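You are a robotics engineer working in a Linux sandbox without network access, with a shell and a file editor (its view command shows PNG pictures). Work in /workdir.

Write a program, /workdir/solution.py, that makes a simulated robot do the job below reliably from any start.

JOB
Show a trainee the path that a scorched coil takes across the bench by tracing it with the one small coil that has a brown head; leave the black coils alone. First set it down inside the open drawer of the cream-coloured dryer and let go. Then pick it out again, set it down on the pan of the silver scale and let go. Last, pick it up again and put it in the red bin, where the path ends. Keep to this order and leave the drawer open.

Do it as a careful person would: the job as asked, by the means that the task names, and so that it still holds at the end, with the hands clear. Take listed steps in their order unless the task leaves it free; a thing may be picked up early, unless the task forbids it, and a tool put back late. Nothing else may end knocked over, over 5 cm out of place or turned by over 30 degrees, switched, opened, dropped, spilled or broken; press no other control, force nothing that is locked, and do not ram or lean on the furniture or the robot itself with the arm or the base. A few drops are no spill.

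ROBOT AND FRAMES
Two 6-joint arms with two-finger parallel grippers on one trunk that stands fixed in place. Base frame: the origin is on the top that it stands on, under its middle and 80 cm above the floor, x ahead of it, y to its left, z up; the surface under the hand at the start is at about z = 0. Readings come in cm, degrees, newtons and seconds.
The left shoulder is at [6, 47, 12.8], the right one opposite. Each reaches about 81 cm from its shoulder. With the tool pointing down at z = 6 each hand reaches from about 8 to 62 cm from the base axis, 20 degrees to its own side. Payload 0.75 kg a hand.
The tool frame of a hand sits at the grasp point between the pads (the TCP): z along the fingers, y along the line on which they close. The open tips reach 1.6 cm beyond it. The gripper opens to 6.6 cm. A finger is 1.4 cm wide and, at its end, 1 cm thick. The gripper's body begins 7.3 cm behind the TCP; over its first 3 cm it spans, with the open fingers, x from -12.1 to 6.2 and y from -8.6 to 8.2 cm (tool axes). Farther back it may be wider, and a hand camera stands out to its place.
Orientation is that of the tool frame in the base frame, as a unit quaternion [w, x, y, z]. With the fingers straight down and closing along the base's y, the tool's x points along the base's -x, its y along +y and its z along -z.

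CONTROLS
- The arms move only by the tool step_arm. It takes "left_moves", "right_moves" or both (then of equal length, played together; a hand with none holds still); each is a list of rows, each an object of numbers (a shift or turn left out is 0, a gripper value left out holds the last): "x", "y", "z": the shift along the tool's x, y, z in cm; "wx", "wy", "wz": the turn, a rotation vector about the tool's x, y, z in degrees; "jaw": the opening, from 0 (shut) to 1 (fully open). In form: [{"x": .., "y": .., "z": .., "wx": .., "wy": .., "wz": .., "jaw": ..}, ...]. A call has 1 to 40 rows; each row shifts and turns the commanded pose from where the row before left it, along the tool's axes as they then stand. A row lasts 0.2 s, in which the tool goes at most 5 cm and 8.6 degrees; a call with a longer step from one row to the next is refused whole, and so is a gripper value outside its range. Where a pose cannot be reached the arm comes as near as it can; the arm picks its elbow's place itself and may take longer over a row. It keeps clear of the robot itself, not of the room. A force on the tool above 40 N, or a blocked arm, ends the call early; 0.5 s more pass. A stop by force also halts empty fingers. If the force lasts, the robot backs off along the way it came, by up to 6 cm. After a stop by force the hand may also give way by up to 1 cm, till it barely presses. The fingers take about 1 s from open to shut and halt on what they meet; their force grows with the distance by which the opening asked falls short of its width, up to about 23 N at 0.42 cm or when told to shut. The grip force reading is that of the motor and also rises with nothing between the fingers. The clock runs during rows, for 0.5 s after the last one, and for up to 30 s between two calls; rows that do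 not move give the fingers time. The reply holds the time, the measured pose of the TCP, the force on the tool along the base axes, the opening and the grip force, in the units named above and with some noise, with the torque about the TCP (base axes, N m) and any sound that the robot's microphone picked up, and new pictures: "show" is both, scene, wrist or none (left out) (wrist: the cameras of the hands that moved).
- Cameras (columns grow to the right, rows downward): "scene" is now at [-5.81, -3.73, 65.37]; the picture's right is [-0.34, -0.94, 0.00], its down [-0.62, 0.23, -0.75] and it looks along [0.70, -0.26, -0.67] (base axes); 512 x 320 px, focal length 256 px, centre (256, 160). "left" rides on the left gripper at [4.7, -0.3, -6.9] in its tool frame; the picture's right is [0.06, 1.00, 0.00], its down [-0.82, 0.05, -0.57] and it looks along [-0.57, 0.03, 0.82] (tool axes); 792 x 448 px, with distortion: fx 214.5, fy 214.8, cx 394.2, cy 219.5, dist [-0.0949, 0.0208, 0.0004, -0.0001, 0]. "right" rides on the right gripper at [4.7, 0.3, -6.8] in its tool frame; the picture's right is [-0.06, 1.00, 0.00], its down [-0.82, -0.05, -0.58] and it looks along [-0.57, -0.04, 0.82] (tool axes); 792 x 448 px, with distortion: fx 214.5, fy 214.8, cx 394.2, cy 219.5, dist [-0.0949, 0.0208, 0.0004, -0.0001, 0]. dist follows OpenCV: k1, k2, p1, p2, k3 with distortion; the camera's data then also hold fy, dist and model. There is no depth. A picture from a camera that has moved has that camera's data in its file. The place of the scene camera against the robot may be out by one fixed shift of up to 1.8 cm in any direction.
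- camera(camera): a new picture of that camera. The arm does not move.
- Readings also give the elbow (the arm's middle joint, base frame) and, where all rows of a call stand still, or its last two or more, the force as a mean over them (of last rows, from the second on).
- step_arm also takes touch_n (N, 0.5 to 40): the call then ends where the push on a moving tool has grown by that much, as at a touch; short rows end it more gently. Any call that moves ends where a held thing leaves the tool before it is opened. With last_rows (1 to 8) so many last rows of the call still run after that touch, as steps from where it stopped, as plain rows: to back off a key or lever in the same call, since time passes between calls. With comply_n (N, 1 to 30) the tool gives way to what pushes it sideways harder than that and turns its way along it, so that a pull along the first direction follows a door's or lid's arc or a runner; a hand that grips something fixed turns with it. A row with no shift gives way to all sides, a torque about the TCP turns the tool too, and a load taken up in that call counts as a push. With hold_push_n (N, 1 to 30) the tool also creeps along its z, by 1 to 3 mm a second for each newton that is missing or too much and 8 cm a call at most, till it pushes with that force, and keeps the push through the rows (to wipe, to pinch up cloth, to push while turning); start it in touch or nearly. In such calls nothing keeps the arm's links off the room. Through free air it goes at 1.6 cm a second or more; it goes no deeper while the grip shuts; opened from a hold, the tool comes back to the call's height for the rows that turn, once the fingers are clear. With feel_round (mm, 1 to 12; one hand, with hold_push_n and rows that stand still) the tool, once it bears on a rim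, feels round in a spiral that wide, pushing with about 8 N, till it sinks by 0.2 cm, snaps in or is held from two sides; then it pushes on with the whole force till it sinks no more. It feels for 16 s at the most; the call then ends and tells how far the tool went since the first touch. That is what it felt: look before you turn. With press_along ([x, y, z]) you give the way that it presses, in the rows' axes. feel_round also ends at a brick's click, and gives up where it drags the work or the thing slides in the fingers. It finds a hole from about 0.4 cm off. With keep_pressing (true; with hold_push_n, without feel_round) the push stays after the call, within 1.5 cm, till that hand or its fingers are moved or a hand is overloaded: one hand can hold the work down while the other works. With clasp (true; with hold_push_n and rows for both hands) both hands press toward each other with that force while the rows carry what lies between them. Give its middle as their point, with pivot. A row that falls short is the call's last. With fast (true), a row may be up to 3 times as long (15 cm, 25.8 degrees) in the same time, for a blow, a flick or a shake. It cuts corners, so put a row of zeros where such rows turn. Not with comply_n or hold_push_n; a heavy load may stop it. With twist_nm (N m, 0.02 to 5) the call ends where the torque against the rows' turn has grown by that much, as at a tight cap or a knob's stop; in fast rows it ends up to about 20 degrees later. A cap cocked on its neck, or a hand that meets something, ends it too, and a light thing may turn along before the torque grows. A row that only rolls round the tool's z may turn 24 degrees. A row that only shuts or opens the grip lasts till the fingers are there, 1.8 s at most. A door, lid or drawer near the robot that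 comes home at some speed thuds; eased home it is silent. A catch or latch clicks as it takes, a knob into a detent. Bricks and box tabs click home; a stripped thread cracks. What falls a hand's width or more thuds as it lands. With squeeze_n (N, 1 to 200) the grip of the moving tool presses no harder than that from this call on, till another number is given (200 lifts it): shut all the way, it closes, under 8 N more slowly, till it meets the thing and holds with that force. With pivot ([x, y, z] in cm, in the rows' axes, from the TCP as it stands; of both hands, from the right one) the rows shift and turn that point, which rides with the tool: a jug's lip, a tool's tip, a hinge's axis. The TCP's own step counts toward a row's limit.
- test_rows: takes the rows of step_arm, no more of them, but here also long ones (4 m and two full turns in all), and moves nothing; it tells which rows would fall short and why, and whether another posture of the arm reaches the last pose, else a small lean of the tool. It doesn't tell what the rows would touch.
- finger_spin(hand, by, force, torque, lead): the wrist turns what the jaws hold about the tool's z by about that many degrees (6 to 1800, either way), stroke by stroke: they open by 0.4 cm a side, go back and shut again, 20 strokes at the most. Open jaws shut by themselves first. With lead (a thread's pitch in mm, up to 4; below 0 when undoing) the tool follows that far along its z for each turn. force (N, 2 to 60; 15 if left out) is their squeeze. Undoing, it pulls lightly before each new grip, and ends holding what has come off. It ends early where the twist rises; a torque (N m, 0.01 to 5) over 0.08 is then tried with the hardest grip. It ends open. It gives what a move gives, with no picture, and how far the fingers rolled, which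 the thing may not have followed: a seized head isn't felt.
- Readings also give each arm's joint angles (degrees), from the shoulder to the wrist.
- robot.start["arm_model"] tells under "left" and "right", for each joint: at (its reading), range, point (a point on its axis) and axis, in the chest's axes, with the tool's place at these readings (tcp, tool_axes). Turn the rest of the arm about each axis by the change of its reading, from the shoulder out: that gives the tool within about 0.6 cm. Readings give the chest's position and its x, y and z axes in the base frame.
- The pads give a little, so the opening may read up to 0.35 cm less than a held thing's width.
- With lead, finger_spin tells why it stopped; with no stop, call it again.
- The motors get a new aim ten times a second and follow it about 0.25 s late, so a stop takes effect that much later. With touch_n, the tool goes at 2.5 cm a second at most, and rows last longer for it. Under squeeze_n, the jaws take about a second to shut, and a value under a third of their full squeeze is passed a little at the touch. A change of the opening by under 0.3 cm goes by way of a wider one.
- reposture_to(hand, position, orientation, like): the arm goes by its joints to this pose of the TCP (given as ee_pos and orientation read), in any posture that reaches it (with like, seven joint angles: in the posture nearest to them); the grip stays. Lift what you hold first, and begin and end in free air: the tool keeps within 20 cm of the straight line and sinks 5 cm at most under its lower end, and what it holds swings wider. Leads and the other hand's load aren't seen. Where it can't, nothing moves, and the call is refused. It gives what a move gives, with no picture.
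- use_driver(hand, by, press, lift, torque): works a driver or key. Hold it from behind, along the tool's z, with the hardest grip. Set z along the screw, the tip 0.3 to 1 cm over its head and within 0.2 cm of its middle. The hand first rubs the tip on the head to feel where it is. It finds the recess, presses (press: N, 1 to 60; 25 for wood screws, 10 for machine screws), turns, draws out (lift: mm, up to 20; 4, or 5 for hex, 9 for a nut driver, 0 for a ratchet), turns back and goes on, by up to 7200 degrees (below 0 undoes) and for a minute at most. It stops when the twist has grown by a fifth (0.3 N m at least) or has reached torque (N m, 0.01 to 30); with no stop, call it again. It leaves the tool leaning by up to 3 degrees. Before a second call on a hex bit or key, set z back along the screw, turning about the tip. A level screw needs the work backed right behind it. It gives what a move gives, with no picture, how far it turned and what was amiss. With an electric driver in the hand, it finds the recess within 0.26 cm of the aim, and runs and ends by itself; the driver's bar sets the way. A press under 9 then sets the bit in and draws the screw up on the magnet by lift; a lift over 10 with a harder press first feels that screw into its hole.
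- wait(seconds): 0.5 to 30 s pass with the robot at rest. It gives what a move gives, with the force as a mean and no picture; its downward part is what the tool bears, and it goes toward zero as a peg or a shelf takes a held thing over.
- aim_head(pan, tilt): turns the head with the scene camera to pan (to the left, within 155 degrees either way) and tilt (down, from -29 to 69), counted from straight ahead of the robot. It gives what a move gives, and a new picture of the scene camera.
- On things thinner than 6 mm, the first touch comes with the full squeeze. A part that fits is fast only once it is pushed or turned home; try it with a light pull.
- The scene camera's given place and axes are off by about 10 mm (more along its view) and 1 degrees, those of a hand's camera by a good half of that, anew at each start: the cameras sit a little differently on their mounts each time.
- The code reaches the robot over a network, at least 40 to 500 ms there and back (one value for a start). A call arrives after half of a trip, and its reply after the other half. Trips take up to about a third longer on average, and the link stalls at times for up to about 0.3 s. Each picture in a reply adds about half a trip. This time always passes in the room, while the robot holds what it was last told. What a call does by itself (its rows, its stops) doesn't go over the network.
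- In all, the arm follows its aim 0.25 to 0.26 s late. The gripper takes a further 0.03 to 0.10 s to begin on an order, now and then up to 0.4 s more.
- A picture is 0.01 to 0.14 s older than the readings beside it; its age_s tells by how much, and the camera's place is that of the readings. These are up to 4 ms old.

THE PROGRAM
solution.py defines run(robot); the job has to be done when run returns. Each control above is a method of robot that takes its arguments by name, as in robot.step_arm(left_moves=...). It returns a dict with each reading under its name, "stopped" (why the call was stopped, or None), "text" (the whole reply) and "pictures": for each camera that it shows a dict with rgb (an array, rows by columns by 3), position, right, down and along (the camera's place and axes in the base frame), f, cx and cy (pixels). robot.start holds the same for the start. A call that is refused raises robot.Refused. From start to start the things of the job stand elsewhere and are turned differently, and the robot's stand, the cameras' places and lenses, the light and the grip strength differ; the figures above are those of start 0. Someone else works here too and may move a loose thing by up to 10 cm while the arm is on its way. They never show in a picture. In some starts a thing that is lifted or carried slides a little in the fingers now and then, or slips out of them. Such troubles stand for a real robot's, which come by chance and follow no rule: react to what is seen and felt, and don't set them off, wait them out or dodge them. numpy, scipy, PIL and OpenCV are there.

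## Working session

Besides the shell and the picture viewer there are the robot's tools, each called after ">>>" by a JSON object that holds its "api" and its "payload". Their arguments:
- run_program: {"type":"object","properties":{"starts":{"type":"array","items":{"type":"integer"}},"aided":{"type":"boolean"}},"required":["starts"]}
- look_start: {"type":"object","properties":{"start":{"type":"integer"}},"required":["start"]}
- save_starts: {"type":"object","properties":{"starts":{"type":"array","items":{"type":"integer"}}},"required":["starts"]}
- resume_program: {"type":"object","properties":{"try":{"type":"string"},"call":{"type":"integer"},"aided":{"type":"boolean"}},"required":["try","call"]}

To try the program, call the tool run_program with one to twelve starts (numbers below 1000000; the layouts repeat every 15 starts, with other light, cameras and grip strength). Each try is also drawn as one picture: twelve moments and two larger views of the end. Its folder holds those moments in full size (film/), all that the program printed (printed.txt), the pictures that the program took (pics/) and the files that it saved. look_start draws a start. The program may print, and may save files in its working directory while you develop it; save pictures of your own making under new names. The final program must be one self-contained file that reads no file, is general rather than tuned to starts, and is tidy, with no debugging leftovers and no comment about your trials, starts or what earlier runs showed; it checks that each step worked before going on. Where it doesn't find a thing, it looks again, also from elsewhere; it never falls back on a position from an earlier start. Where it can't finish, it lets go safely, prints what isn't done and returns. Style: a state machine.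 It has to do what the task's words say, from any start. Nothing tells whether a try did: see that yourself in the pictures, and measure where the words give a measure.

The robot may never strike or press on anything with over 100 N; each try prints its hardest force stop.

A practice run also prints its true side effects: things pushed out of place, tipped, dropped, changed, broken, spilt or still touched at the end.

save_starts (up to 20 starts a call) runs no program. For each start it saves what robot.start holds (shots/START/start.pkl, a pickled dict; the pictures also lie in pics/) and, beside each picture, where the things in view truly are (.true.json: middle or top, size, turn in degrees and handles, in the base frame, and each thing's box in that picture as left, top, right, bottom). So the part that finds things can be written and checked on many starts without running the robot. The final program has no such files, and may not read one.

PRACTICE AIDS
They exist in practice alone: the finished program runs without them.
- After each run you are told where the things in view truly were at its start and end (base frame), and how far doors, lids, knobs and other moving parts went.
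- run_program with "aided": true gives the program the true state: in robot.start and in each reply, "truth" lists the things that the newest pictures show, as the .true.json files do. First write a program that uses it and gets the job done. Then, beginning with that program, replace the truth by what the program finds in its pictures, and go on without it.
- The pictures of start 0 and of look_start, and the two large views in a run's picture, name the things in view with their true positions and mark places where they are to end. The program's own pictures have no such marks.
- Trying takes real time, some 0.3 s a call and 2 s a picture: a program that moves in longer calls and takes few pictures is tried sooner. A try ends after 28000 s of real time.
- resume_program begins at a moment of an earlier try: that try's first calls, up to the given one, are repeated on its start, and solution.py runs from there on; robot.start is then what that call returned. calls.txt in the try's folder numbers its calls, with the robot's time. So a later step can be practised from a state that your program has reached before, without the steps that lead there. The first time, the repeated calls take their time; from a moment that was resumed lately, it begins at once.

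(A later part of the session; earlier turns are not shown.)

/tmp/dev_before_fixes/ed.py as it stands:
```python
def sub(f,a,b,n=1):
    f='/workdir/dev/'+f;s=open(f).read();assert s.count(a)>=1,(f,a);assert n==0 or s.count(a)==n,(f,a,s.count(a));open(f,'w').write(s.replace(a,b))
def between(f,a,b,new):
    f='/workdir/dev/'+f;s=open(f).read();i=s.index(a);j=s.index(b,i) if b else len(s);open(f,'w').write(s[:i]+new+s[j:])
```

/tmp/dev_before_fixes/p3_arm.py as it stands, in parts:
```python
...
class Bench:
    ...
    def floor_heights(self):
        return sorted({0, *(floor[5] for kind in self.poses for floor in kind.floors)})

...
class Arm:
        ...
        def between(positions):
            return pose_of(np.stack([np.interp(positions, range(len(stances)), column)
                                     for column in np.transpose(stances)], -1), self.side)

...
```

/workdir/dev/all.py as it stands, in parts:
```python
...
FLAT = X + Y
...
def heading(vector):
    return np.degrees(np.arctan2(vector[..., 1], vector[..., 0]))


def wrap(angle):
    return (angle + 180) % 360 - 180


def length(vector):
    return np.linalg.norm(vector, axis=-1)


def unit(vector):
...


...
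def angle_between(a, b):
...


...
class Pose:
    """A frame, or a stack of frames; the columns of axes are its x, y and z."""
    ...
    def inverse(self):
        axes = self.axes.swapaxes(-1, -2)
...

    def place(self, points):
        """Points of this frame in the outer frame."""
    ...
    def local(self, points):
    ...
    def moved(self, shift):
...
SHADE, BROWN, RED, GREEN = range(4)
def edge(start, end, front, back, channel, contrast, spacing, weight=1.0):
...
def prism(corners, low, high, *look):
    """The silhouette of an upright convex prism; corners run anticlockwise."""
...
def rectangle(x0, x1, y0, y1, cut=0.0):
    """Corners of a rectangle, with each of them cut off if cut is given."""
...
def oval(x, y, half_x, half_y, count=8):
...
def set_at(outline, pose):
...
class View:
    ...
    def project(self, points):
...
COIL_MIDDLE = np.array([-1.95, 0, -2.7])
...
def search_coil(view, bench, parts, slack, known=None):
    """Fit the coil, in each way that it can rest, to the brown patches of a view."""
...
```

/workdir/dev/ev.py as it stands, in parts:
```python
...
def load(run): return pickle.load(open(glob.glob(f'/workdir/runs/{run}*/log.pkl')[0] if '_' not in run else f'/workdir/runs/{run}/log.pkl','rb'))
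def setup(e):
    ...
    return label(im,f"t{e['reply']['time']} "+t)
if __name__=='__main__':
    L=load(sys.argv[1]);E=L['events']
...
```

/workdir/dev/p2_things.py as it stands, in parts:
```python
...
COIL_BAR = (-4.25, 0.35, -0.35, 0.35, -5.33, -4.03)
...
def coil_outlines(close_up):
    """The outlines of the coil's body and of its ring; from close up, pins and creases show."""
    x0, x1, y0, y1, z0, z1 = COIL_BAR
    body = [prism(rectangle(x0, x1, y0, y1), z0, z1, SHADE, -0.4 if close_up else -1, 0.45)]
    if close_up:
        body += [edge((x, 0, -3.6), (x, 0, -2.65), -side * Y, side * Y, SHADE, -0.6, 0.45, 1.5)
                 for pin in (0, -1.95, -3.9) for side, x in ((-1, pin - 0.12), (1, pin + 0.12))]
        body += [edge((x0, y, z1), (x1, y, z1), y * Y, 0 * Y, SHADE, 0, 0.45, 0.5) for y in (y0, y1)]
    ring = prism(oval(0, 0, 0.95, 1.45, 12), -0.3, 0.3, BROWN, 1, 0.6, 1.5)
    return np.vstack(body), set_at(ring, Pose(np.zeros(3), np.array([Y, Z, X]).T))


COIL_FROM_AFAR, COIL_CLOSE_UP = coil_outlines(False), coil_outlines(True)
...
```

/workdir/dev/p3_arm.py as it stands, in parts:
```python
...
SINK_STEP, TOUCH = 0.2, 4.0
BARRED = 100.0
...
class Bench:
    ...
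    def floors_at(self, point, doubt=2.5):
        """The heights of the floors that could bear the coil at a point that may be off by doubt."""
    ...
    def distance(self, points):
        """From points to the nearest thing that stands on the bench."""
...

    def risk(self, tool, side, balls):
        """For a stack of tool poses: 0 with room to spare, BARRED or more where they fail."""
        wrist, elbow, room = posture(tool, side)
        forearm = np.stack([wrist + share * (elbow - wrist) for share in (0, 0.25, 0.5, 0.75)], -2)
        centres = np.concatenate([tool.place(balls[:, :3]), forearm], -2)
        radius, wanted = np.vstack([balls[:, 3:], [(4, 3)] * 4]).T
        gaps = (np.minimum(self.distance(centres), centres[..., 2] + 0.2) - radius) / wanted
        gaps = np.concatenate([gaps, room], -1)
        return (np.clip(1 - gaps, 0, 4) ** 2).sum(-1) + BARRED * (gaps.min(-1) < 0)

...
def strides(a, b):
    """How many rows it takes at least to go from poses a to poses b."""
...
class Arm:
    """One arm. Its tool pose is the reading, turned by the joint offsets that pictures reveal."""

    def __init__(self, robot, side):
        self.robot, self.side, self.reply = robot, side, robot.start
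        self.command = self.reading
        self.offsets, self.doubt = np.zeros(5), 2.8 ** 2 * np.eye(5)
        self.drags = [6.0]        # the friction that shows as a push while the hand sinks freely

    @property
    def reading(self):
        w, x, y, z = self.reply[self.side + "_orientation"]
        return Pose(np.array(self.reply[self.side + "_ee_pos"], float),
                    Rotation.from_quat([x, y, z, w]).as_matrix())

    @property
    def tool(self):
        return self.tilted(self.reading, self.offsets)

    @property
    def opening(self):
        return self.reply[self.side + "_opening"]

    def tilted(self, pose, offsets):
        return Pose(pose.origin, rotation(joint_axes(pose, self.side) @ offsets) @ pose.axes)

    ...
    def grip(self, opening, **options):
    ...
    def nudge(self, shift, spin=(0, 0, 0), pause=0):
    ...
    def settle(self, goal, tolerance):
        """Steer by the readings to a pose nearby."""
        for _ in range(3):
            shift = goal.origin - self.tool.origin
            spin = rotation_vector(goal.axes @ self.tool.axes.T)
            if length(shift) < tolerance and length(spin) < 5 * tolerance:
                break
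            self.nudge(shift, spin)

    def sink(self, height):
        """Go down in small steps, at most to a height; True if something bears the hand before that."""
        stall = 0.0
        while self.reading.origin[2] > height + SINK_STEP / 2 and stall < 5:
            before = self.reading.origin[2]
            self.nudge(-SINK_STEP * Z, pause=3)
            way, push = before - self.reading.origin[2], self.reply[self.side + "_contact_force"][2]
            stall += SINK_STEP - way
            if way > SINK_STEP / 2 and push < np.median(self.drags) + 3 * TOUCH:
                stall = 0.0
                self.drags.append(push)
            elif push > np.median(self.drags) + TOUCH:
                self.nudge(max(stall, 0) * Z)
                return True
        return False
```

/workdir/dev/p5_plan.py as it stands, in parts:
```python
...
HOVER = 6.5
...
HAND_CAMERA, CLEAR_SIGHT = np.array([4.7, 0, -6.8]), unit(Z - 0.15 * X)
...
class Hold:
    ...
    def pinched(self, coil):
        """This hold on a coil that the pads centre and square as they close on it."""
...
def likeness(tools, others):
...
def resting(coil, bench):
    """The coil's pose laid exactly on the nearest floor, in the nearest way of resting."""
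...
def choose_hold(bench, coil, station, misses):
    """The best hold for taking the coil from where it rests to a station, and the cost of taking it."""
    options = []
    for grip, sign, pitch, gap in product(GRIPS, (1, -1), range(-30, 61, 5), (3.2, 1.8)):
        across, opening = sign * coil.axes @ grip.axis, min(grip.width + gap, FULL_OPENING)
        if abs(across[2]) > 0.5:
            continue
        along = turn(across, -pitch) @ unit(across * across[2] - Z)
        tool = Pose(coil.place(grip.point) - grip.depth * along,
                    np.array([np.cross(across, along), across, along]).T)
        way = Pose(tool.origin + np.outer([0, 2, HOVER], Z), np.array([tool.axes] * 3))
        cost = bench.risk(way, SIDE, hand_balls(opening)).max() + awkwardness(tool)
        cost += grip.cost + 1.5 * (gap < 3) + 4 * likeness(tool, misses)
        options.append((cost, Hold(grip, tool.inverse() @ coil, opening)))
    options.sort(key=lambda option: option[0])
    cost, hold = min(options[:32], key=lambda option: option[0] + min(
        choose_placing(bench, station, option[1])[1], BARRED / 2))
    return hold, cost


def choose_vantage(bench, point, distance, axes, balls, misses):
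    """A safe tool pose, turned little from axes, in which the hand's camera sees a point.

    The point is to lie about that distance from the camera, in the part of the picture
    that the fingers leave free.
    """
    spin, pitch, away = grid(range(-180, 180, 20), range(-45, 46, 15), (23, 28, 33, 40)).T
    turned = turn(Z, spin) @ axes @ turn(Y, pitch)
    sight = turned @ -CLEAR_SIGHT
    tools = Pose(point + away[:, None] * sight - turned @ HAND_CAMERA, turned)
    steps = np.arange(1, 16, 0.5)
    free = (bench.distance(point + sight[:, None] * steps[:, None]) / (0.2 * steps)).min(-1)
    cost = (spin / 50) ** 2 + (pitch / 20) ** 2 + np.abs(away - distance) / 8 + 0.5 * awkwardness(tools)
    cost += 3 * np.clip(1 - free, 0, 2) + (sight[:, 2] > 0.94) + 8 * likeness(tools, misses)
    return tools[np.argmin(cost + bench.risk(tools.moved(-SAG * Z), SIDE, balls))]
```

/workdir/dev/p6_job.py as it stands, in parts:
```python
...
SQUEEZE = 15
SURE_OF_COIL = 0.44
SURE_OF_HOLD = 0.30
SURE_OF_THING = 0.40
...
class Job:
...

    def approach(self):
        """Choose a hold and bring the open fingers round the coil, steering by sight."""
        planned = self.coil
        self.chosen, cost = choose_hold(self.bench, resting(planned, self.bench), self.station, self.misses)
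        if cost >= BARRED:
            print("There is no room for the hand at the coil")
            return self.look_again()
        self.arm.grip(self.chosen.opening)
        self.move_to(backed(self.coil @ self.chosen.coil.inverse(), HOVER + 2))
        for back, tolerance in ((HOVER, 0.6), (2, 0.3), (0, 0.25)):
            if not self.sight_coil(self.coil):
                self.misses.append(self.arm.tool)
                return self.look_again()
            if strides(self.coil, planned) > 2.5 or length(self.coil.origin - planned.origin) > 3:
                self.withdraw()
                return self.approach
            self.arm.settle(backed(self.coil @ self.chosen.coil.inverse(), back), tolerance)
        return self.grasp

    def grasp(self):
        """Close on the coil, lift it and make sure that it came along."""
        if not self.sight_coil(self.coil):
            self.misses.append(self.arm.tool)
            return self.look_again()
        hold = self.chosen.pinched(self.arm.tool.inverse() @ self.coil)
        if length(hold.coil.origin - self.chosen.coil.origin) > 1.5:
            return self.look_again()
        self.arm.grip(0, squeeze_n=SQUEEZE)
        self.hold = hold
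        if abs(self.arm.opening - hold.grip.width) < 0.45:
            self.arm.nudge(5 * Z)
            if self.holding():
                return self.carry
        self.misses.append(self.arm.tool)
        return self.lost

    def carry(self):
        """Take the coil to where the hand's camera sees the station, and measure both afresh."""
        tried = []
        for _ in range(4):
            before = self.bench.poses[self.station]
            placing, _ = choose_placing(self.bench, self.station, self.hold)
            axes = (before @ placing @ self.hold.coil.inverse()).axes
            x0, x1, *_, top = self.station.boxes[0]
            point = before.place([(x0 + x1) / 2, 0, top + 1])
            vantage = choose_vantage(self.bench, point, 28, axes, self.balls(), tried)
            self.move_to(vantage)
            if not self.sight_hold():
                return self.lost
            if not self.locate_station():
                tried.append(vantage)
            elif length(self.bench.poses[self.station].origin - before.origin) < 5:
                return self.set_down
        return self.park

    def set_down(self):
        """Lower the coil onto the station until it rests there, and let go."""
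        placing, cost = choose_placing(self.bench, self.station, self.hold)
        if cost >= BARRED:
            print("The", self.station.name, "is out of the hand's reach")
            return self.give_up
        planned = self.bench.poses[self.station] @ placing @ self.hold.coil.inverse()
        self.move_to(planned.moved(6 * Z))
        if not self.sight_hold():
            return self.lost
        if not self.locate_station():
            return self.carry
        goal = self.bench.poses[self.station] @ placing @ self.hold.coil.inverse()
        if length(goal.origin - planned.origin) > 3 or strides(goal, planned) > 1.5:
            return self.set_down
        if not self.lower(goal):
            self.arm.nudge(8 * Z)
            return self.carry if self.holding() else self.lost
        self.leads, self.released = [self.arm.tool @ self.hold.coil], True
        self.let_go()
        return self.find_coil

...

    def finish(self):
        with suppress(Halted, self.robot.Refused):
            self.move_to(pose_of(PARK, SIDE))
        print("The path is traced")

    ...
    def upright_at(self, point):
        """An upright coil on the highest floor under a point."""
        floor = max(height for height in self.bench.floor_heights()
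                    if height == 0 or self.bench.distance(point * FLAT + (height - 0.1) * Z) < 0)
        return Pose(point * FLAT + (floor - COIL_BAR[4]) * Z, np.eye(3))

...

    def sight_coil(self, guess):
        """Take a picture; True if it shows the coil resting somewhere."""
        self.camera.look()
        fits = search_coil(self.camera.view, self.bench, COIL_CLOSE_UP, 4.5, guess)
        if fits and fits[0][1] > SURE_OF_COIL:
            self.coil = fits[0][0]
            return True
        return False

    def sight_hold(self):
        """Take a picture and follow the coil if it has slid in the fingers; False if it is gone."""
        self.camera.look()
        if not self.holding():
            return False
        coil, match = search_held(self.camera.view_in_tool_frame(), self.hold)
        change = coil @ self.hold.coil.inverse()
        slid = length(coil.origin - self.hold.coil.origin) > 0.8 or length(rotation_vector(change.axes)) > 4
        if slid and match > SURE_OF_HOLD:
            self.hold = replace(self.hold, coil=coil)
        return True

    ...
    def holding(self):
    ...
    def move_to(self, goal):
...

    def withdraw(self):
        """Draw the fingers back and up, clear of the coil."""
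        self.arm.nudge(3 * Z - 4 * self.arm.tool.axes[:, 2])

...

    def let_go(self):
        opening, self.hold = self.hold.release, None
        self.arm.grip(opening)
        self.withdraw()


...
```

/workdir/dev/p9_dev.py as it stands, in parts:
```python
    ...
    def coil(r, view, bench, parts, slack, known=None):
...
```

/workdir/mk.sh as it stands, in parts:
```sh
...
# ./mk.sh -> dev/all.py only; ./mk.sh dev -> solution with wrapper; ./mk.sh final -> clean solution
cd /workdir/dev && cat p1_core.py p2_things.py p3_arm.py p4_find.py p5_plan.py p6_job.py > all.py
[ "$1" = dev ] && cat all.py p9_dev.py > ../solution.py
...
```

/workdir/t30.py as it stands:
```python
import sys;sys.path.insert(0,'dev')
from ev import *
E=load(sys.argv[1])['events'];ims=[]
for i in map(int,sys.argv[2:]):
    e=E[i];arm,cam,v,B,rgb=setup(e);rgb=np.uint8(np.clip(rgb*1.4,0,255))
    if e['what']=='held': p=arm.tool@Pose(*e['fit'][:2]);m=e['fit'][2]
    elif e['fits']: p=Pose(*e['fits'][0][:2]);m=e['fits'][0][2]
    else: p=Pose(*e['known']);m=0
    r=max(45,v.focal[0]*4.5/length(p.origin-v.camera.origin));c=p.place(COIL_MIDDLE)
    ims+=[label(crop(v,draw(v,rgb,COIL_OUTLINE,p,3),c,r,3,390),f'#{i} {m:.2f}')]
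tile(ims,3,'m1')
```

```bash
cd /workdir && PYTHONPATH=dev python - <<'E'
from ed import *
sub('p3_arm.py','''    def tilted(self, pose, offsets):
''','''    @property
    def push(self):
        """The upward force on the hand beyond what friction accounts for."""
        return self.reply[self.side + "_contact_force"][2] - np.median(self.drags)

    def tilted(self, pose, offsets):
''')
sub('p3_arm.py','''            if length(shift) < tolerance and length(spin) < 5 * tolerance:
''','''            if length(shift) < tolerance and length(spin) < 5 * tolerance or self.push > 3 * TOUCH:
''')
between('p3_arm.py','            way, push = before',None,'''            way = before - self.reading.origin[2]
            stall += SINK_STEP - way
            if way > SINK_STEP / 2 and self.push < 3 * TOUCH:
                stall = 0.0
                self.drags.append(self.push + np.median(self.drags))
            elif self.push > TOUCH:
                self.nudge(max(stall, 0) * Z)
                return True
        return False
''')
sub('p3_arm.py','''    def risk(self, tool, side, balls):
''','''    def hidden(self, point, eyes):
        """0 where a point is in plain view from eyes, above 1 where something is in the way."""
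        steps = np.arange(1, 12, 0.5)
        line = point + unit(eyes - point)[..., None, :] * steps[:, None]
        return np.clip(1 - (self.distance(line) / (0.2 * steps)).min(-1), 0, 2)

    def risk(self, tool, side, balls):
''')
sub('p5_plan.py','''        cost += grip.cost + 1.5 * (gap < 3) + 4 * likeness(tool, misses)
''','''        cost += grip.cost + 1.5 * (gap < 3) + 4 * likeness(tool, misses)
        cost += 2 * bench.hidden(coil.origin, way[-1].place(HAND_CAMERA))
''')
sub('p5_plan.py','''    steps = np.arange(1, 16, 0.5)
    free = (bench.distance(point + sight[:, None] * steps[:, None]) / (0.2 * steps)).min(-1)
''','')
sub('p5_plan.py','3 * np.clip(1 - free, 0, 2) +','3 * bench.hidden(point, point + sight) +')
between('p6_job.py','    def approach(self):','    def carry(self):','''    def approach(self):
        """Choose a hold and bring the open fingers down over the coil, steering by sight."""
        planned = self.coil
        self.chosen, cost = choose_hold(self.bench, resting(planned, self.bench), self.station, self.misses)
        if cost >= BARRED:
            print("There is no room for the hand at the coil")
            return self.look_again()
        self.arm.grip(self.chosen.opening)
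        self.move_to(self.grasp_pose().moved(HOVER * Z))
        if not self.sight_coil(self.coil):
            return self.look_again()
        for height in (3.8, 2.0):
            if strides(self.coil, planned) > 2.5 or length(self.coil.origin - planned.origin) > 3:
                self.withdraw()
                return self.approach
            self.arm.settle(self.grasp_pose().moved(height * Z), 0.3)
            self.sight_coil(self.coil)
        return self.grasp

    def grasp(self):
        """Close on the coil, lift it and make sure that it came along."""
        goal = self.grasp_pose()
        if length(goal.origin - self.arm.tool.origin) > 3.5:
            return self.look_again()
        self.arm.settle(goal.moved(1.6 * Z), 0.35)
        self.arm.sink(goal.origin[2])
        self.sight_coil(self.coil)
        hold = self.chosen.pinched(self.arm.tool.inverse() @ self.coil)
        if length(hold.coil.origin - self.chosen.coil.origin) > 0.9:
            return self.look_again()
        self.arm.grip(0, squeeze_n=SQUEEZE)
        self.hold = hold
        if abs(self.arm.opening - hold.grip.width) < 0.45:
            self.withdraw()
            if self.holding():
                return self.carry
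        self.misses.append(self.arm.tool)
        return self.lost

''')
sub('p6_job.py','''            self.arm.nudge(8 * Z)
''','''            self.withdraw()
''')
between('p6_job.py','        self.misses.append(self.arm.tool)\n        self.arm.nudge(5 * Z)','    def finish(self):','''        if self.coil and not self.hold:
            return self.look_again()
        self.withdraw()
        return self.carry if self.hold else self.park

''')
between('p6_job.py','        floor = max(height for height in self.bench.floor_heights()','    def sight_coil','''        floor = max(self.bench.floors_at(point, 0), default=0)
        return Pose(point * FLAT + (floor - COIL_BAR[4]) * Z, np.eye(3))

    def look_again(self):
        """Give up this try at the coil and look at it from farther off."""
        self.misses.append(self.arm.tool)
        self.withdraw()
        self.leads.insert(0, self.coil)
        return self.find_coil

''')
between('p6_job.py','    def withdraw(self):','    def let_go','''    def grasp_pose(self):
        return self.coil @ self.chosen.coil.inverse()

    def withdraw(self):
        """Raise the hand straight up, if it is low."""
        if self.arm.tool.origin[2] < 25:
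            self.arm.nudge(6 * Z)

    def lower(self, goal):
        """Lower the hand until the coil rests; False if it does not, or does so too high up."""
        for height in (3.5, 1.6):
            self.arm.settle(goal.moved(height * Z), 0.35)
        rests = self.arm.sink(goal.origin[2] - 5)
        return rests and self.holding() and self.arm.tool.origin[2] < goal.origin[2] + 1.5

''')
E
./mk.sh; python t16.py 2>&1 | cut -c1-170
```

```text
0 dryer 0.6 3.8 0.8 [ 49.  36.   7. -66. -14.  -6.] -> 0.1 [ -0.  29.  10.   0.   0. -15.] van [ -5.  24.  24.   5.   1. -15.] top 24.0 [22. 22.] 3.5 0.4
0 scale 0.6 3.8 0.0 [ -0.  29.  10.   0.   0. -25.] -> 0.1 [ 23.  58.   9.   7.   3. -25.] van [ 20.  50.  22.  10.   4. -25.] top 32.0 [38. 38.] 2.3 0.3
0 red b 0.6 3.8 0.2 [ 23.  58.   9.   7.   3. -30.] -> 0.3 [ 51.  62.   7.   6.   3. -30.] van [ 48.  53.  20.   9.   5. -30.] top 20.0 [58. 53.] 2.4 0.4
1 dryer 0.6 3.8 0.9 [101.  18.   7.  55.   8.  -6.] -> 0.1 [ -8.  29.  10.  -7.  -1. -10.] van [  0.  21.  23. -15.  -7. -24.] top 23.0 [18. 21.] 2.9 0.3
1 scale 0.6 3.8 0.0 [ -8.  28.  10.  -7.  -3. -25.] -> 0.0 [ 35.  34.   9.  -5.  -2. -25.] van [ 41.  27.  22. -11.  -5. -25.] top 22.0 [28. 27.] 2.4 0.3
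1 red b 0.6 3.8 0.0 [ 35.  34.   9.  -5.  -2. -25.] -> 0.0 [ 65.  42.   7.  -7.  -3. -25.] van [ 69.  35.  21. -11.  -5. -25.] top 21.0 [34. 35.] 3.0 0.3
2 dryer 0.6 3.8 1.1 [105.  18.   7.  64.   9.  -4.] -> 0.1 [ -8.  29.  10.  -7.  -1. -10.] van [  0.  21.  23. -15.  -7. -24.] top 23.0 [18. 21.] 2.7 0.3
2 scale 0.6 3.8 0.0 [ -8.  28.  10.  -7.  -3. -25.] -> 0.0 [ 31.  39.   9.  -1.  -0. -25.] van [ 34.  31.  22.  -4.  -2. -25.] top 22.0 [28. 31.] 3.1 0.2
2 red b 0.6 3.8 0.0 [ 31.  39.   9.  -1.  -0. -25.] -> 0.0 [ 74.  35.   7.   1.   0. -25.] van [ 78.  27.  21.  -3.  -1. -25.] top 21.0 [39. 27.] 2.7 0.3
3 dryer 0.6 3.8 0.6 [ 45.  43.   7. -55. -16. -12.] -> 0.0 [ -0.  29.  10.   0.   0. -20.] van [ -5.  22.  24.   5.   2. -20.] top 24.0 [22. 22.] 2.2 0.2
3 scale 0.6 3.8 0.0 [ -0.  29.  10.   0.   0. -25.] -> 0.0 [ 25.  55.   9.   5.   2. -25.] van [ 21.  48.  22.   9.   4. -25.] top 28.0 [30. 30.] 2.2 0.3
3 red b 0.6 3.8 0.1 [ 25.  55.   9.   5.   3. -30.] -> 1.5 [ 52.  66.   7.   9.   5. -30.] van [ 49.  58.  20.  12.   6. -29.] top 20.0 [55. 58.] 2.1 0.2
4 dryer 0.6 3.8 0.4 [ 89.  32.   7. -47. -15. -14.] -> 0.0 [ 28.  31.  10.   2.   1. -20.] van [ 23.  25.  24.   7.   3. -20.] top 24.0 [22. 22.] 2.4 0.3
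4 scale 0.6 3.8 0.0 [ 28.  31.  10.   2.   1. -25.] -> 0.0 [ 56.  45.   9.   4.   2. -25.] van [ 52.  37.  22.   8.   4. -25.] top 22.0 [31. 37.] 3.2 0.3
4 red b 0.6 3.8 0.1 [ 56.  45.   8.   4.   3. -35.] -> 0.7 [ 89.  63.   7.  24.  14. -32.] van [ 83.  54.  19.  30.  18. -30.] top 19.0 [45. 54.] 3.2 0.3
5 dryer 0.6 3.8 1.2 [ 38.  21.   7. -82. -15.  -2.] -> 0.1 [-10.  30.  10.  -5.  -1. -15.] van [-13.  25.  24.  -2.  -0. -15.] top 24.0 [21. 25.] 2.5 0.3
5 scale 0.6 3.8 0.0 [-10.  30.  10.  -5.  -2. -25.] -> 0.0 [ 39.  44.   9.   6.   3. -25.] van [ 34.  36.  22.  11.   5. -25.] top 22.0 [30. 30.] 2.4 0.3
5 red b 0.6 3.8 0.0 [ 39.  44.   9.   6.   3. -25.] -> 0.0 [ 76.  47.   7.   6.   3. -25.] van [ 72.  40.  21.  10.   4. -25.] top 21.0 [44. 40.] 2.7 0.3
6 dryer 0.6 3.8 0.6 [44. 21.  7. 39.  3. -4.] -> 0.3 [ -7.  28.  10. -23.  -2.  -5.] van [  3.  23.  24. -33. -11. -17.] top 24.0 [21. 23.] 2.8 0.3
6 scale 0.6 3.8 0.1 [ -7.  28.  10. -23. -10. -23.] -> 0.3 [ 22.  54.   9. -37. -15. -20.] van [ 26.  47.  22. -21.  -9. -23.] top 22.0 [30. 30.] 2.2 0.2
6 red b 0.6 3.8 0.4 [ 22.  53.   8. -37. -21. -28.] -> 0.2 [ 39.  63.   7.   2.   1. -35.] van [ 36.  52.  19.  25.  15. -32.] top 19.0 [53. 52.] 2.3 0.3
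7 dryer 0.6 3.8 0.2 [ 91.  25.   7. -31. -13. -21.] -> 0.0 [ -0.  29.  10.   0.   0. -25.] van [ -6.  21.  23.   6.   2. -25.] top 23.0 [25. 21.] 2.2 0.2
7 scale 0.6 3.8 0.0 [ -0.  29.  10.   0.   0. -25.] -> 0.0 [ 42.  46.   9.   3.   1. -25.] van [ 38.  38.  22.   7.   3. -25.] top 22.0 [29. 38.] 2.3 0.2
7 red b 0.6 3.8 0.0 [ 42.  46.   9.   3.   1. -25.] -> 0.5 [ 59.  56.   7.  32.  13. -21.] van [ 56.  49.  21.  15.   7. -24.] top 21.0 [46. 49.] 2.3 0.3
8 dryer 0.6 3.8 1.3 [ 81.  27.   7. -88. -15.  -0.] -> 0.1 [ -0.  29.  10.   0.   0. -15.] van [ -5.  24.  24.   5.   1. -15.] top 24.0 [22. 22.] 2.4 0.3
8 scale 0.6 3.8 0.0 [ -0.  29.  10.   0.   0. -25.] -> 0.0 [ 36.  39.   9.  -6.  -3. -25.] van [ 34.  31.  22.  -4.  -2. -25.] top 22.0 [29. 31.] 2.3 0.3
8 red b 0.6 3.8 0.0 [ 36.  39.   9.  -6.  -3. -25.] -> 0.6 [ 75.  54.   7. -26. -11. -22.] van [ 77.  46.  21. -28. -12. -22.] top 21.0 [39. 46.] 2.6 0.3
9 dryer 0.6 3.8 0.8 [ 38.  32.   7. -69. -14.  -5.] -> 0.1 [ -8.  29.  10.  -7.  -2. -15.] van [ -2.  24.  24. -13.  -3. -15.] top 24.0 [32. 24.] 2.3 0.3
9 scale 0.6 3.8 0.0 [ -8.  28.  10.  -7.  -3. -25.] -> 0.4 [ 21.  56.   9. -36. -15. -20.] van [ 25.  50.  22. -20.  -8. -24.] top 22.0 [30. 30.] 2.1 0.3
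9 red b 0.6 3.8 0.5 [ 21.  56.   8. -36. -23. -33.] -> 1.1 [ 43.  71.   7.  -5.  -4. -40.] van [ 42.  59.  18.  16.  11. -38.] top 18.0 [56. 59.] 2.3 0.3
10 dryer 0.6 3.8 1.6 [ 87.  39.   7. -51. -31. -25.] -> 0.3 [ 21.  32.  10.  24.  17. -36.] van [ 11.  20.  20.  34.  22. -33.] top 23.0 [22. 22.] 2.5 0.3
10 scale 0.6 3.8 0.1 [ 21.  32.  10.  24.  10. -23.] -> 0.0 [ 59.  41.   9.   1.   0. -25.] van [ 63.  33.  22.  -3.  -1. -25.] top 22.0 [32. 33.] 2.2 0.2
10 red b 0.6 3.8 0.0 [ 59.  41.   9.   1.   0. -30.] -> 0.1 [ 82.  60.   7.  -6.  -3. -30.] van [ 82.  51.  20.  14.   7. -29.] top 20.0 [41. 51.] 2.2 0.2
11 dryer 0.6 3.8 0.6 [ 30.  24.   7. -15.  -3. -10.] -> 0.1 [-17.  30.  10.   2.   0. -10.] van [-13.  22.  23.  -2.  -1. -25.] top 23.0 [24. 22.] 2.2 0.3
11 scale 0.6 3.8 0.0 [-17.  29.  10.   2.   1. -25.] -> 0.3 [ 20.  44.   9. -35. -14. -21.] van [ 29.  39.  22. -44. -17. -18.] top 22.0 [30. 30.] 2.1 0.2
11 red b 0.6 3.8 0.3 [ 20.  44.   9. -35. -17. -25.] -> 0.3 [ 47.  60.   7. -23. -11. -28.] van [ 53.  52.  20. -29. -14. -26.] top 20.0 [44. 52.] 2.1 0.2
12 dryer 0.6 3.8 3.4 [  81.   14.    7. -108.  -28.    9.] -> 0.1 [ -8.  28.  10.  -7.  -4. -30.] van [  2.  19.  22. -17.  -9. -29.] top 22.0 [14. 19.] 2.2 0.2
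12 scale 0.6 3.8 0.0 [ -8.  28.  10.  -7.  -3. -25.] -> 0.0 [ 42.  30.   9.   3.   1. -25.] van [ 46.  22.  22.  -1.  -0. -25.] top 22.0 [28. 22.] 2.2 0.3
12 red b 0.6 3.8 0.0 [ 42.  30.   9.   3.   1. -25.] -> 0.5 [ 78.  53.   7.  37.  15. -20.] van [ 74.  46.  21.  41.  16. -19.] top 21.0 [30. 46.] 2.4 0.2
13 dryer 0.6 3.8 0.1 [ 79.  18.   7.  -3.  -1. -15.] -> 0.1 [ -0.  29.  10.   0.   0. -15.] van [ -5.  24.  24.   5.   1. -15.] top 24.0 [22. 22.] 2.1 0.2
13 scale 0.6 3.8 0.0 [ -0.  29.  10.   0.   0. -25.] -> 0.0 [ 43.  33.   9.   2.   1. -25.] van [ 38.  25.  22.   7.   3. -25.] top 22.0 [29. 25.] 2.1 0.2
13 red b 0.6 3.8 0.0 [ 43.  33.   9.   2.   1. -25.] -> 0.3 [ 68.  45.   7. -35. -14. -20.] van [ 73.  37.  21. -40. -16. -19.] top 21.0 [33. 37.] 2.6 0.3
```

```bash
cd /workdir && cat > t33.py <<'E'
import sys;sys.path.insert(0,'dev')
from ev import *
import os
out=[]
for f in sorted(glob.glob('runs/*/log.pkl')):
    run=f.split('/')[1]
    try: E=pickle.load(open(f,'rb'))['events']
    except Exception as ex: print(run,ex);continue
    for i,e in enumerate(E):
        if e['what']!='coil': continue
        T=[t for t in e['reply'].get('truth',[]) if t['name']=='coil part' and t['centre'][1]<30]
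        if T and T[0].get('tilt',0)>40: out.append((run,i,T[0]['centre'],T[0]['tilt'],[round(f[2],2) for f in e['fits']]))
for o in out: print(o)
E
python t33.py
```

```text
003_start0 list indices must be integers or slices, not str
004_start0 list indices must be integers or slices, not str
005_start0 list indices must be integers or slices, not str
006_start11 list indices must be integers or slices, not str
006_start3 list indices must be integers or slices, not str
006_start5 list indices must be integers or slices, not str
006_start7 list indices must be integers or slices, not str
006_start9 list indices must be integers or slices, not str
007_start15 list indices must be integers or slices, not str
007_start16 list indices must be integers or slices, not str
007_start17 list indices must be integers or slices, not str
007_start19 list indices must be integers or slices, not str
007_start21 list indices must be integers or slices, not str
007_start23 list indices must be integers or slices, not str
007_start25 list indices must be integers or slices, not str
007_start27 list indices must be integers or slices, not str
007_start28 list indices must be integers or slices, not str
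('009_start2', 10, [39.3, -48.1, 3.7], 84, [0.62, 0.54, 0.52])
('009_start2', 12, [39.3, -48.1, 3.7], 84, [0.62, 0.51, 0.49, 0.49])
('009_start2', 14, [39.3, -48.1, 3.7], 84, [0.62, 0.5, 0.47, 0.47])
('009_start2', 16, [39.3, -48.1, 3.7], 84, [0.62, 0.56, 0.5, 0.5])
('009_start2', 18, [39.3, -48.1, 3.7], 84, [0.61, 0.55, 0.52, 0.48])
('009_start2', 20, [39.3, -48.1, 3.7], 84, [0.61, 0.52, 0.49, 0.46])
('010_start31', 19, [30.1, -27.0, 2.5], 84, [0.5])
('010_start31', 21, [30.1, -27.0, 2.5], 84, [0.7, 0.35, 0.34])
('010_start31', 22, [30.1, -27.0, 2.5], 84, [0.54])
('010_start31', 23, [30.1, -27.0, 2.5], 84, [0.55])
('010_start31', 24, [30.1, -27.0, 2.5], 84, [0.51])
('010_start31', 25, [30.1, -26.9, 2.5], 84, [0.71])
('010_start31', 26, [30.1, -26.9, 2.5], 84, [0.62])
('010_start31', 27, [30.1, -26.9, 2.5], 84, [0.56])
('010_start31', 28, [30.1, -26.9, 2.5], 84, [0.5])
('010_start31', 29, [30.0, -26.9, 2.5], 96, [])
('010_start31', 30, [30.4, -27.0, 2.5], 84, [0.7, 0.37])
('010_start31', 31, [30.4, -27.0, 2.5], 84, [])
('010_start31', 32, [30.4, -27.0, 2.5], 84, [0.55])
('010_start31', 33, [30.4, -27.0, 2.5], 84, [0.55])
('010_start31', 34, [30.4, -27.0, 2.5], 84, [0.55])
('010_start31', 35, [30.4, -27.0, 2.5], 84, [0.54])
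('010_start31', 36, [30.4, -27.0, 2.5], 84, [0.49])
('010_start31', 41, [22.6, -9.2, 1.1], 84, [0.37, 0.34])
('010_start31', 42, [22.6, -9.2, 1.1], 84, [0.38])
('010_start31', 43, [22.6, -9.2, 1.1], 84, [0.46])
('010_start7', 29, [36.9, -1.0, 1.1], 84, [0.53])
('010_start8', 9, [31.9, -49.3, 3.7], 84, [0.54, 0.49])
('010_start8', 11, [31.9, -49.3, 3.7], 84, [0.52, 0.46])
('010_start8', 12, [31.9, -49.3, 3.7], 84, [0.55, 0.46, 0.42, 0.4])
('010_start8', 13, [31.9, -49.3, 3.7], 84, [])
('010_start8', 14, [31.9, -49.3, 3.7], 84, [0.51, 0.46, 0.43])
('010_start8', 15, [31.9, -49.3, 3.7], 84, [0.53, 0.46, 0.39])
('010_start8', 16, [31.9, -49.3, 3.7], 84, [0.54, 0.49, 0.45])
('010_start8', 17, [31.9, -49.3, 3.7], 84, [])
('010_start8', 18, [31.9, -49.3, 3.7], 84, [0.48, 0.43, 0.38, 0.34])
('010_start8', 19, [31.9, -49.3, 3.7], 84, [0.46, 0.45])
('010_start8', 20, [31.9, -49.3, 3.7], 84, [0.5, 0.42])
('010_start8', 21, [31.9, -49.3, 3.7], 84, [0.49, 0.44])
('010_start8', 22, [31.9, -49.3, 3.7], 84, [0.54, 0.45])
('010_start8', 23, [31.9, -49.3, 3.7], 84, [0.49, 0.48, 0.42, 0.41])
('010_start8', 24, [31.9, -49.3, 3.7], 84, [0.44, 0.41])
('010_start8', 25, [31.9, -49.3, 3.7], 84, [0.56, 0.49, 0.4])
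('010_start8', 26, [31.9, -49.3, 3.7], 84, [0.35])
('010_start8', 27, [31.9, -49.3, 3.7], 84, [0.5, 0.49, 0.43, 0.41])
```

```bash
cd /workdir && python t30.py 010_start31 19 21 29 31 41 42 && cp pics/m1.png pics/m2.png && python t30.py 010_start8 9 12 13 18 24 26
```

```text
(no output)
```

View /workdir/pics/m2.png

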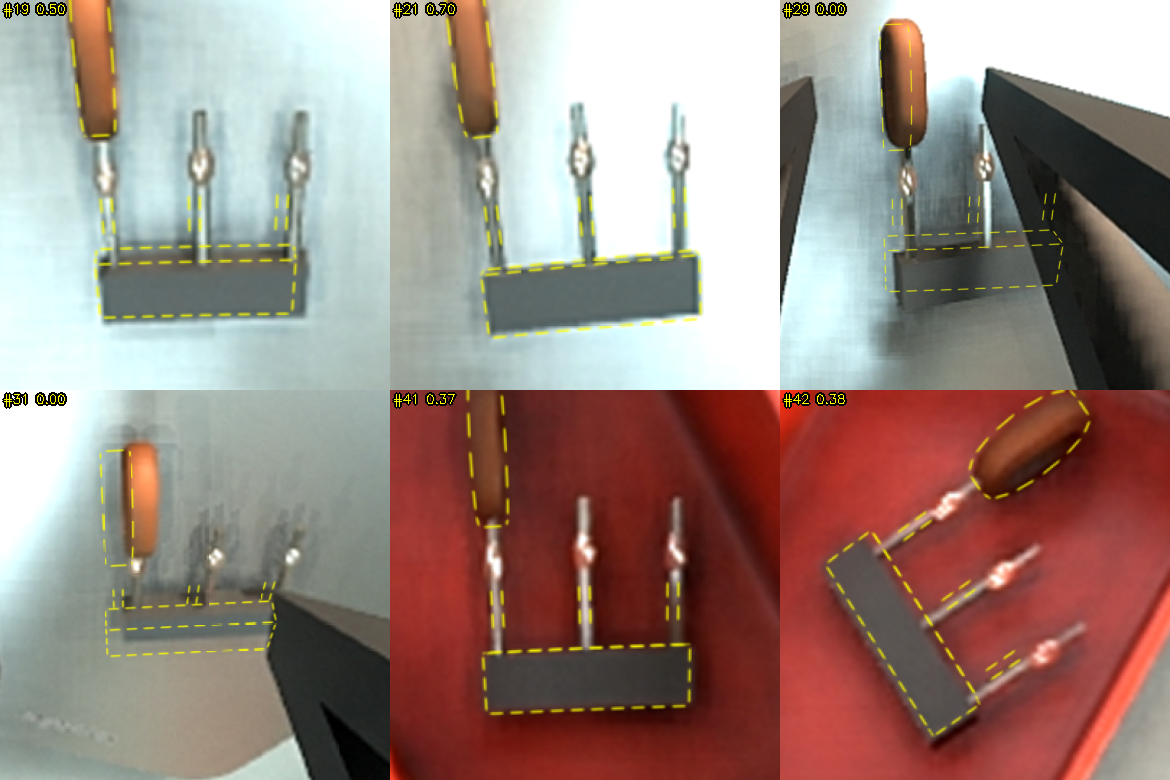

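View /workdir/pics/m1.png

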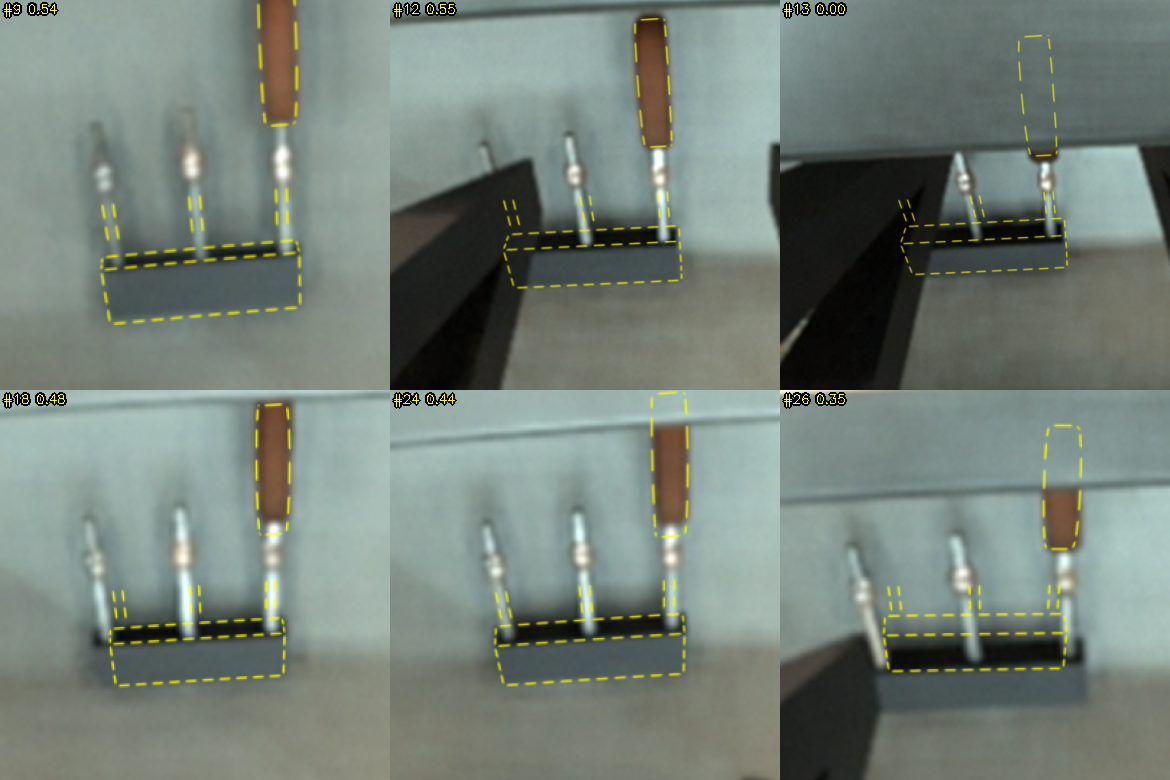

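```bash
cd /workdir && cat > t34.py <<'E'
import sys;sys.path.insert(0,'dev')
from ev import *
import all as A
from multiprocessing import Pool
cv2.setNumThreads(1)
def outl(pin=-0.6,bar=-0.4,ringshade=0,top=False,pw=1.5):
    x0, x1, y0, y1, z0, z1 = COIL_BAR
    body = [prism(rectangle(x0, x1, y0, y1), z0, z1, SHADE, bar, 0.45)]
    body += [edge((x, 0, -3.6), (x, 0, -2.65), -side * Y, side * Y, SHADE, pin, 0.45, pw)
             for p in (0, -1.95, -3.9) for side, x in ((-1, p - 0.12), (1, p + 0.12))]
    if top: body += [edge((x, 0, -1.9), (x, 0, -1.1), -side * Y, side * Y, SHADE, pin, 0.45, pw*.6)
             for p in (-1.95, -3.9) for side, x in ((-1, p - 0.1), (1, p + 0.1))]
    body += [edge((x0, y, z1), (x1, y, z1), y * Y, 0 * Y, SHADE, 0, 0.45, 0.5) for y in (y0, y1)]
    ring = prism(oval(0, 0, 0.95, 1.45, 12), -0.3, 0.3, BROWN, 1, 0.6, 1.5)
    return np.vstack(body), set_at(ring, Pose(np.zeros(3), np.array([Y, Z, X]).T))
V={'cur':outl(),'pin0':outl(0),'pin0top':outl(0,top=True),'pin0w1':outl(0,pw=1.)}
def job(a):
    run,idx=a;E=load(run)['events'];out=[]
    for i in idx:
        e=E[i];arm,cam,v,B,rgb=setup(e)
        T=[t for t in e['reply'].get('truth',[]) if t['name']=='coil part' and t['centre'][1]<30]
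        if not T: continue
        t=T[0];row=[]
        for k,parts in V.items():
            fits=search_coil(v,B,parts,4.5,Pose(*e['known']))
            good=bad=0;err=np.full(3,np.nan)
            for p,m in fits:
                d=p.place(COIL_MIDDLE+[0,0,.7])-t['centre']
                ok=length(d)<2.5 and abs(angle_between(p.axes[:,2],Z)-t['tilt'])<20 and (t['tilt']>40 or abs(wrap(heading(p.axes[:,0])-t['yaw']))<15)
                if ok and not good: good,err=m,d
                elif not ok: bad=max(bad,m)
            row.append((good,bad,*err))
        out.append((run,i,t['tilt'],np.array(row)))
    return out
if __name__=='__main__':
    jobs=[]
    for f in sorted(glob.glob('runs/010*/log.pkl'))+['runs/009_start2/log.pkl']:
        run=f.split('/')[1];E=load(run)['events']
        idx=[i for i,e in enumerate(E) if e['what']=='coil']
        if run not in('010_start31','010_start8','010_start7'): idx=idx[::3]
        jobs.append((run,idx))
    R=sum(Pool(2).map(job,jobs,1),[]);pickle.dump((list(V),R),open('/tmp/t34.pkl','wb'))
    for lying in (0,1):
        D=np.array([r[3] for r in R if (r[2]>40)==lying]);print('lying',lying,len(D))
        for j,k in enumerate(V):
            g,b=D[:,j,0],D[:,j,1]
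            print(f'{k:8}','good pct',np.percentile(g,[0,5,10,25,50]).round(2).tolist(),'bad',np.percentile(b,[50,90,100]).round(2).tolist(),'wrong wins',int((b>g).sum()),'err rms',np.sqrt(np.nanmean(D[:,j,2:]**2,0)).round(2).tolist())
E
OMP_NUM_THREADS=1 timeout 570 python t34.py
```

```text
lying 0 86
cur      good pct [0.0, 0.5, 0.52, 0.56, 0.59] bad [0.33, 0.47, 0.61] wrong wins 3 err rms [0.58, 0.59, 0.25]
pin0     good pct [0.0, 0.49, 0.52, 0.56, 0.59] bad [0.35, 0.47, 0.62] wrong wins 3 err rms [0.6, 0.59, 0.24]
pin0top  good pct [0.0, 0.48, 0.5, 0.54, 0.57] bad [0.34, 0.43, 0.59] wrong wins 3 err rms [0.61, 0.62, 0.26]
pin0w1   good pct [0.0, 0.54, 0.55, 0.58, 0.6] bad [0.36, 0.49, 0.63] wrong wins 3 err rms [0.6, 0.59, 0.25]
lying 1 41
cur      good pct [0.0, 0.0, 0.43, 0.48, 0.51] bad [0.0, 0.43, 0.45] wrong wins 0 err rms [0.74, 0.45, 0.42]
pin0     good pct [0.0, 0.0, 0.47, 0.52, 0.55] bad [0.0, 0.44, 0.48] wrong wins 0 err rms [0.74, 0.45, 0.43]
pin0top  good pct [0.0, 0.0, 0.45, 0.51, 0.54] bad [0.0, 0.44, 0.52] wrong wins 1 err rms [0.72, 0.46, 0.4]
pin0w1   good pct [0.0, 0.0, 0.44, 0.53, 0.57] bad [0.0, 0.47, 0.5] wrong wins 0 err rms [0.72, 0.46, 0.36]
```

```bash
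cd /workdir && python - <<'E'
import pickle,numpy as np
V,R=pickle.load(open('/tmp/t34.pkl','rb'))
for r in R:
    if r[3][:,0].min()<0.46 or (r[3][:,1]>r[3][:,0]).any(): print(r[0],r[1],r[2],r[3][:,0].round(2),r[3][:,1].round(2))
E
```

```text
010_start2 0 0 [0. 0. 0. 0.] [0.6  0.6  0.59 0.62]
010_start31 31 84 [0.46 0.47 0.45 0.49] [0.   0.   0.52 0.32]
010_start31 41 84 [0.49 0.49 0.47 0.44] [0.   0.39 0.   0.35]
010_start31 42 84 [0.41 0.44 0.43 0.44] [0. 0. 0. 0.]
010_start31 43 84 [0.46 0.57 0.57 0.55] [0. 0. 0. 0.]
010_start35 0 0 [0. 0. 0. 0.] [0.51 0.52 0.47 0.54]
010_start35 29 0 [0.54 0.56 0.52 0.58] [0.47 0.51 0.53 0.51]
010_start8 0 0 [0.48 0.49 0.45 0.51] [0.33 0.39 0.36 0.37]
010_start8 13 84 [0. 0. 0. 0.] [0. 0. 0. 0.]
010_start8 17 84 [0. 0. 0. 0.] [0. 0. 0. 0.]
010_start8 19 84 [0.46 0.54 0.54 0.53] [0.45 0.48 0.48 0.5 ]
010_start8 24 84 [0.43 0.47 0.47 0.5 ] [0.42 0.43 0.44 0.45]
010_start8 26 84 [0. 0. 0. 0.] [0. 0. 0. 0.]
009_start2 0 0 [0.   0.   0.63 0.  ] [0.61 0.62 0.4  0.63]
```

```bash
cd /workdir && PYTHONPATH=dev python - <<'E'
from ed import *
sub('p2_things.py','SHADE, -0.6, 0.45, 1.5)','SHADE, 0, 0.45, 1.3)')
sub('p6_job.py','''SURE_OF_COIL = 0.44
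''','''SURE_OF_COIL = 0.45
SURE_OF_KNOWN_COIL = 0.37
''')
between('p6_job.py','        fits = search_coil(self.camera.view','    def sight_hold','''        for pose, match in search_coil(self.camera.view, self.bench, COIL_CLOSE_UP, 4.5, guess):
            expected = self.coil and length(pose.origin - self.coil.origin) < 7
            if match > (SURE_OF_KNOWN_COIL if expected else SURE_OF_COIL):
                self.coil = pose
                return True
        return False

''')
sub('p6_job.py','''        self.leads, self.released = [self.arm.tool @ self.hold.coil], True
''','''        self.coil = self.arm.tool @ self.hold.coil
        self.leads, self.released = [self.coil], True
''')
E
./mk.sh; cat > t35.py <<'E'
import sys;sys.path.insert(0,'dev')
from ev import *
from multiprocessing import Pool
cv2.setNumThreads(1)
def job(run):
    E=load(run)['events'];out=[]
    for i,e in enumerate(E):
        if e['what']=='held' or (e['what']=='coil' and i and E[i-1]['what']=='coil' and i%3): continue
        arm,cam,v,B,rgb=setup(e)
        if e['what']=='coil' and e['fits']: p=Pose(*e['fits'][0][:2])
        elif E[i-1]['what']=='held': p=arm.tool@Pose(*E[i-1]['fit'][:2])
        else: continue
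        c=v.project(p.origin);r=v.focal[0]*2.3/v.camera.local(p.origin)[2]
        m=np.ones(v.clear.shape,np.uint8);cv2.circle(m,tuple(np.int32(c).tolist()),int(r),0,-1)
        v.channels[BROWN]=v.channels[BROWN]*m;v.slopes[BROWN]=v.slopes[BROWN]*m[...,None].astype(np.float32)
        f=search_coil(v,B,COIL_CLOSE_UP,4.5)
        if f: out.append((round(f[0][1],2),run,i,f[0][0].origin.round().tolist()))
        else: out.append((0,run,i,0))
    return out
if __name__=='__main__':
    R=sum(Pool(2).map(job,[f.split('/')[1] for f in sorted(glob.glob('runs/010*/log.pkl'))],1),[])
    R.sort(reverse=True);print(len(R))
    for r in R[:14]: print(r)
E
OMP_NUM_THREADS=1 timeout 570 python t35.py
```

```text
186
(0.53, '010_start35', 26, [27.0, 38.0, 5.0])
(0.51, '010_start35', 29, [27.0, 38.0, 5.0])
(0.51, '010_start13', 19, [82.0, 23.0, 9.0])
(0.5, '010_start35', 28, [26.0, 36.0, 5.0])
(0.47, '010_start31', 19, [77.0, -76.0, -6.0])
(0.45, '010_start2', 30, [28.0, 46.0, 5.0])
(0.45, '010_start13', 12, [38.0, 3.0, 1.0])
(0.42, '010_start8', 18, [69.0, -59.0, 15.0])
(0.42, '010_start13', 11, [37.0, 2.0, 1.0])
(0.41, '010_start6', 16, [44.0, -64.0, 4.0])
(0.41, '010_start6', 11, [72.0, 5.0, 0.0])
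(0.41, '010_start31', 6, [68.0, -59.0, 15.0])
(0.41, '010_start13', 6, [36.0, -2.0, 2.0])
(0.39, '010_start31', 21, [56.0, -64.0, 2.0])
```

```bash
cd /workdir && sed -i 's/if f: out.append((round(f\[0\]\[1\],2),run,i,f\[0\]\[0\].origin.round().tolist()))/f=[x for x in f if length(x[0].origin-v.camera.origin)<38]\n        if f: out.append((round(f[0][1],2),run,i,f[0][0].origin.round().tolist(),round(length(f[0][0].origin-v.camera.origin))))/' t35.py && OMP_NUM_THREADS=1 timeout 570 python t35.py
```

```text
186
(0.37, '010_start33', 21, [47.0, 7.0, 1.0], 38)
(0.34, '010_start6', 18, [64.0, 1.0, 1.0], 34)
(0.33, '010_start12', 11, [51.0, -49.0, 15.0], 26)
(0.33, '010_start11', 21, [54.0, -6.0, 1.0], 32)
(0.32, '010_start2', 11, [57.0, -49.0, 15.0], 31)
(0.32, '010_start0', 29, [70.0, -0.0, 1.0], 37)
(0.31, '010_start6', 29, [64.0, -0.0, 2.0], 29)
(0.31, '010_start2', 12, [58.0, -49.0, 15.0], 31)
(0.3, '010_start4', 34, [13.0, 16.0, 6.0], 21)
(0.3, '010_start13', 28, [35.0, -6.0, 1.0], 24)
(0.3, '010_start0', 26, [54.0, -2.0, 5.0], 27)
(0.28, '010_start11', 9, [47.0, -48.0, 2.0], 31)
(0.27, '010_start6', 19, [63.0, 3.0, 2.0], 37)
(0, '010_start8', 27, 0)
```

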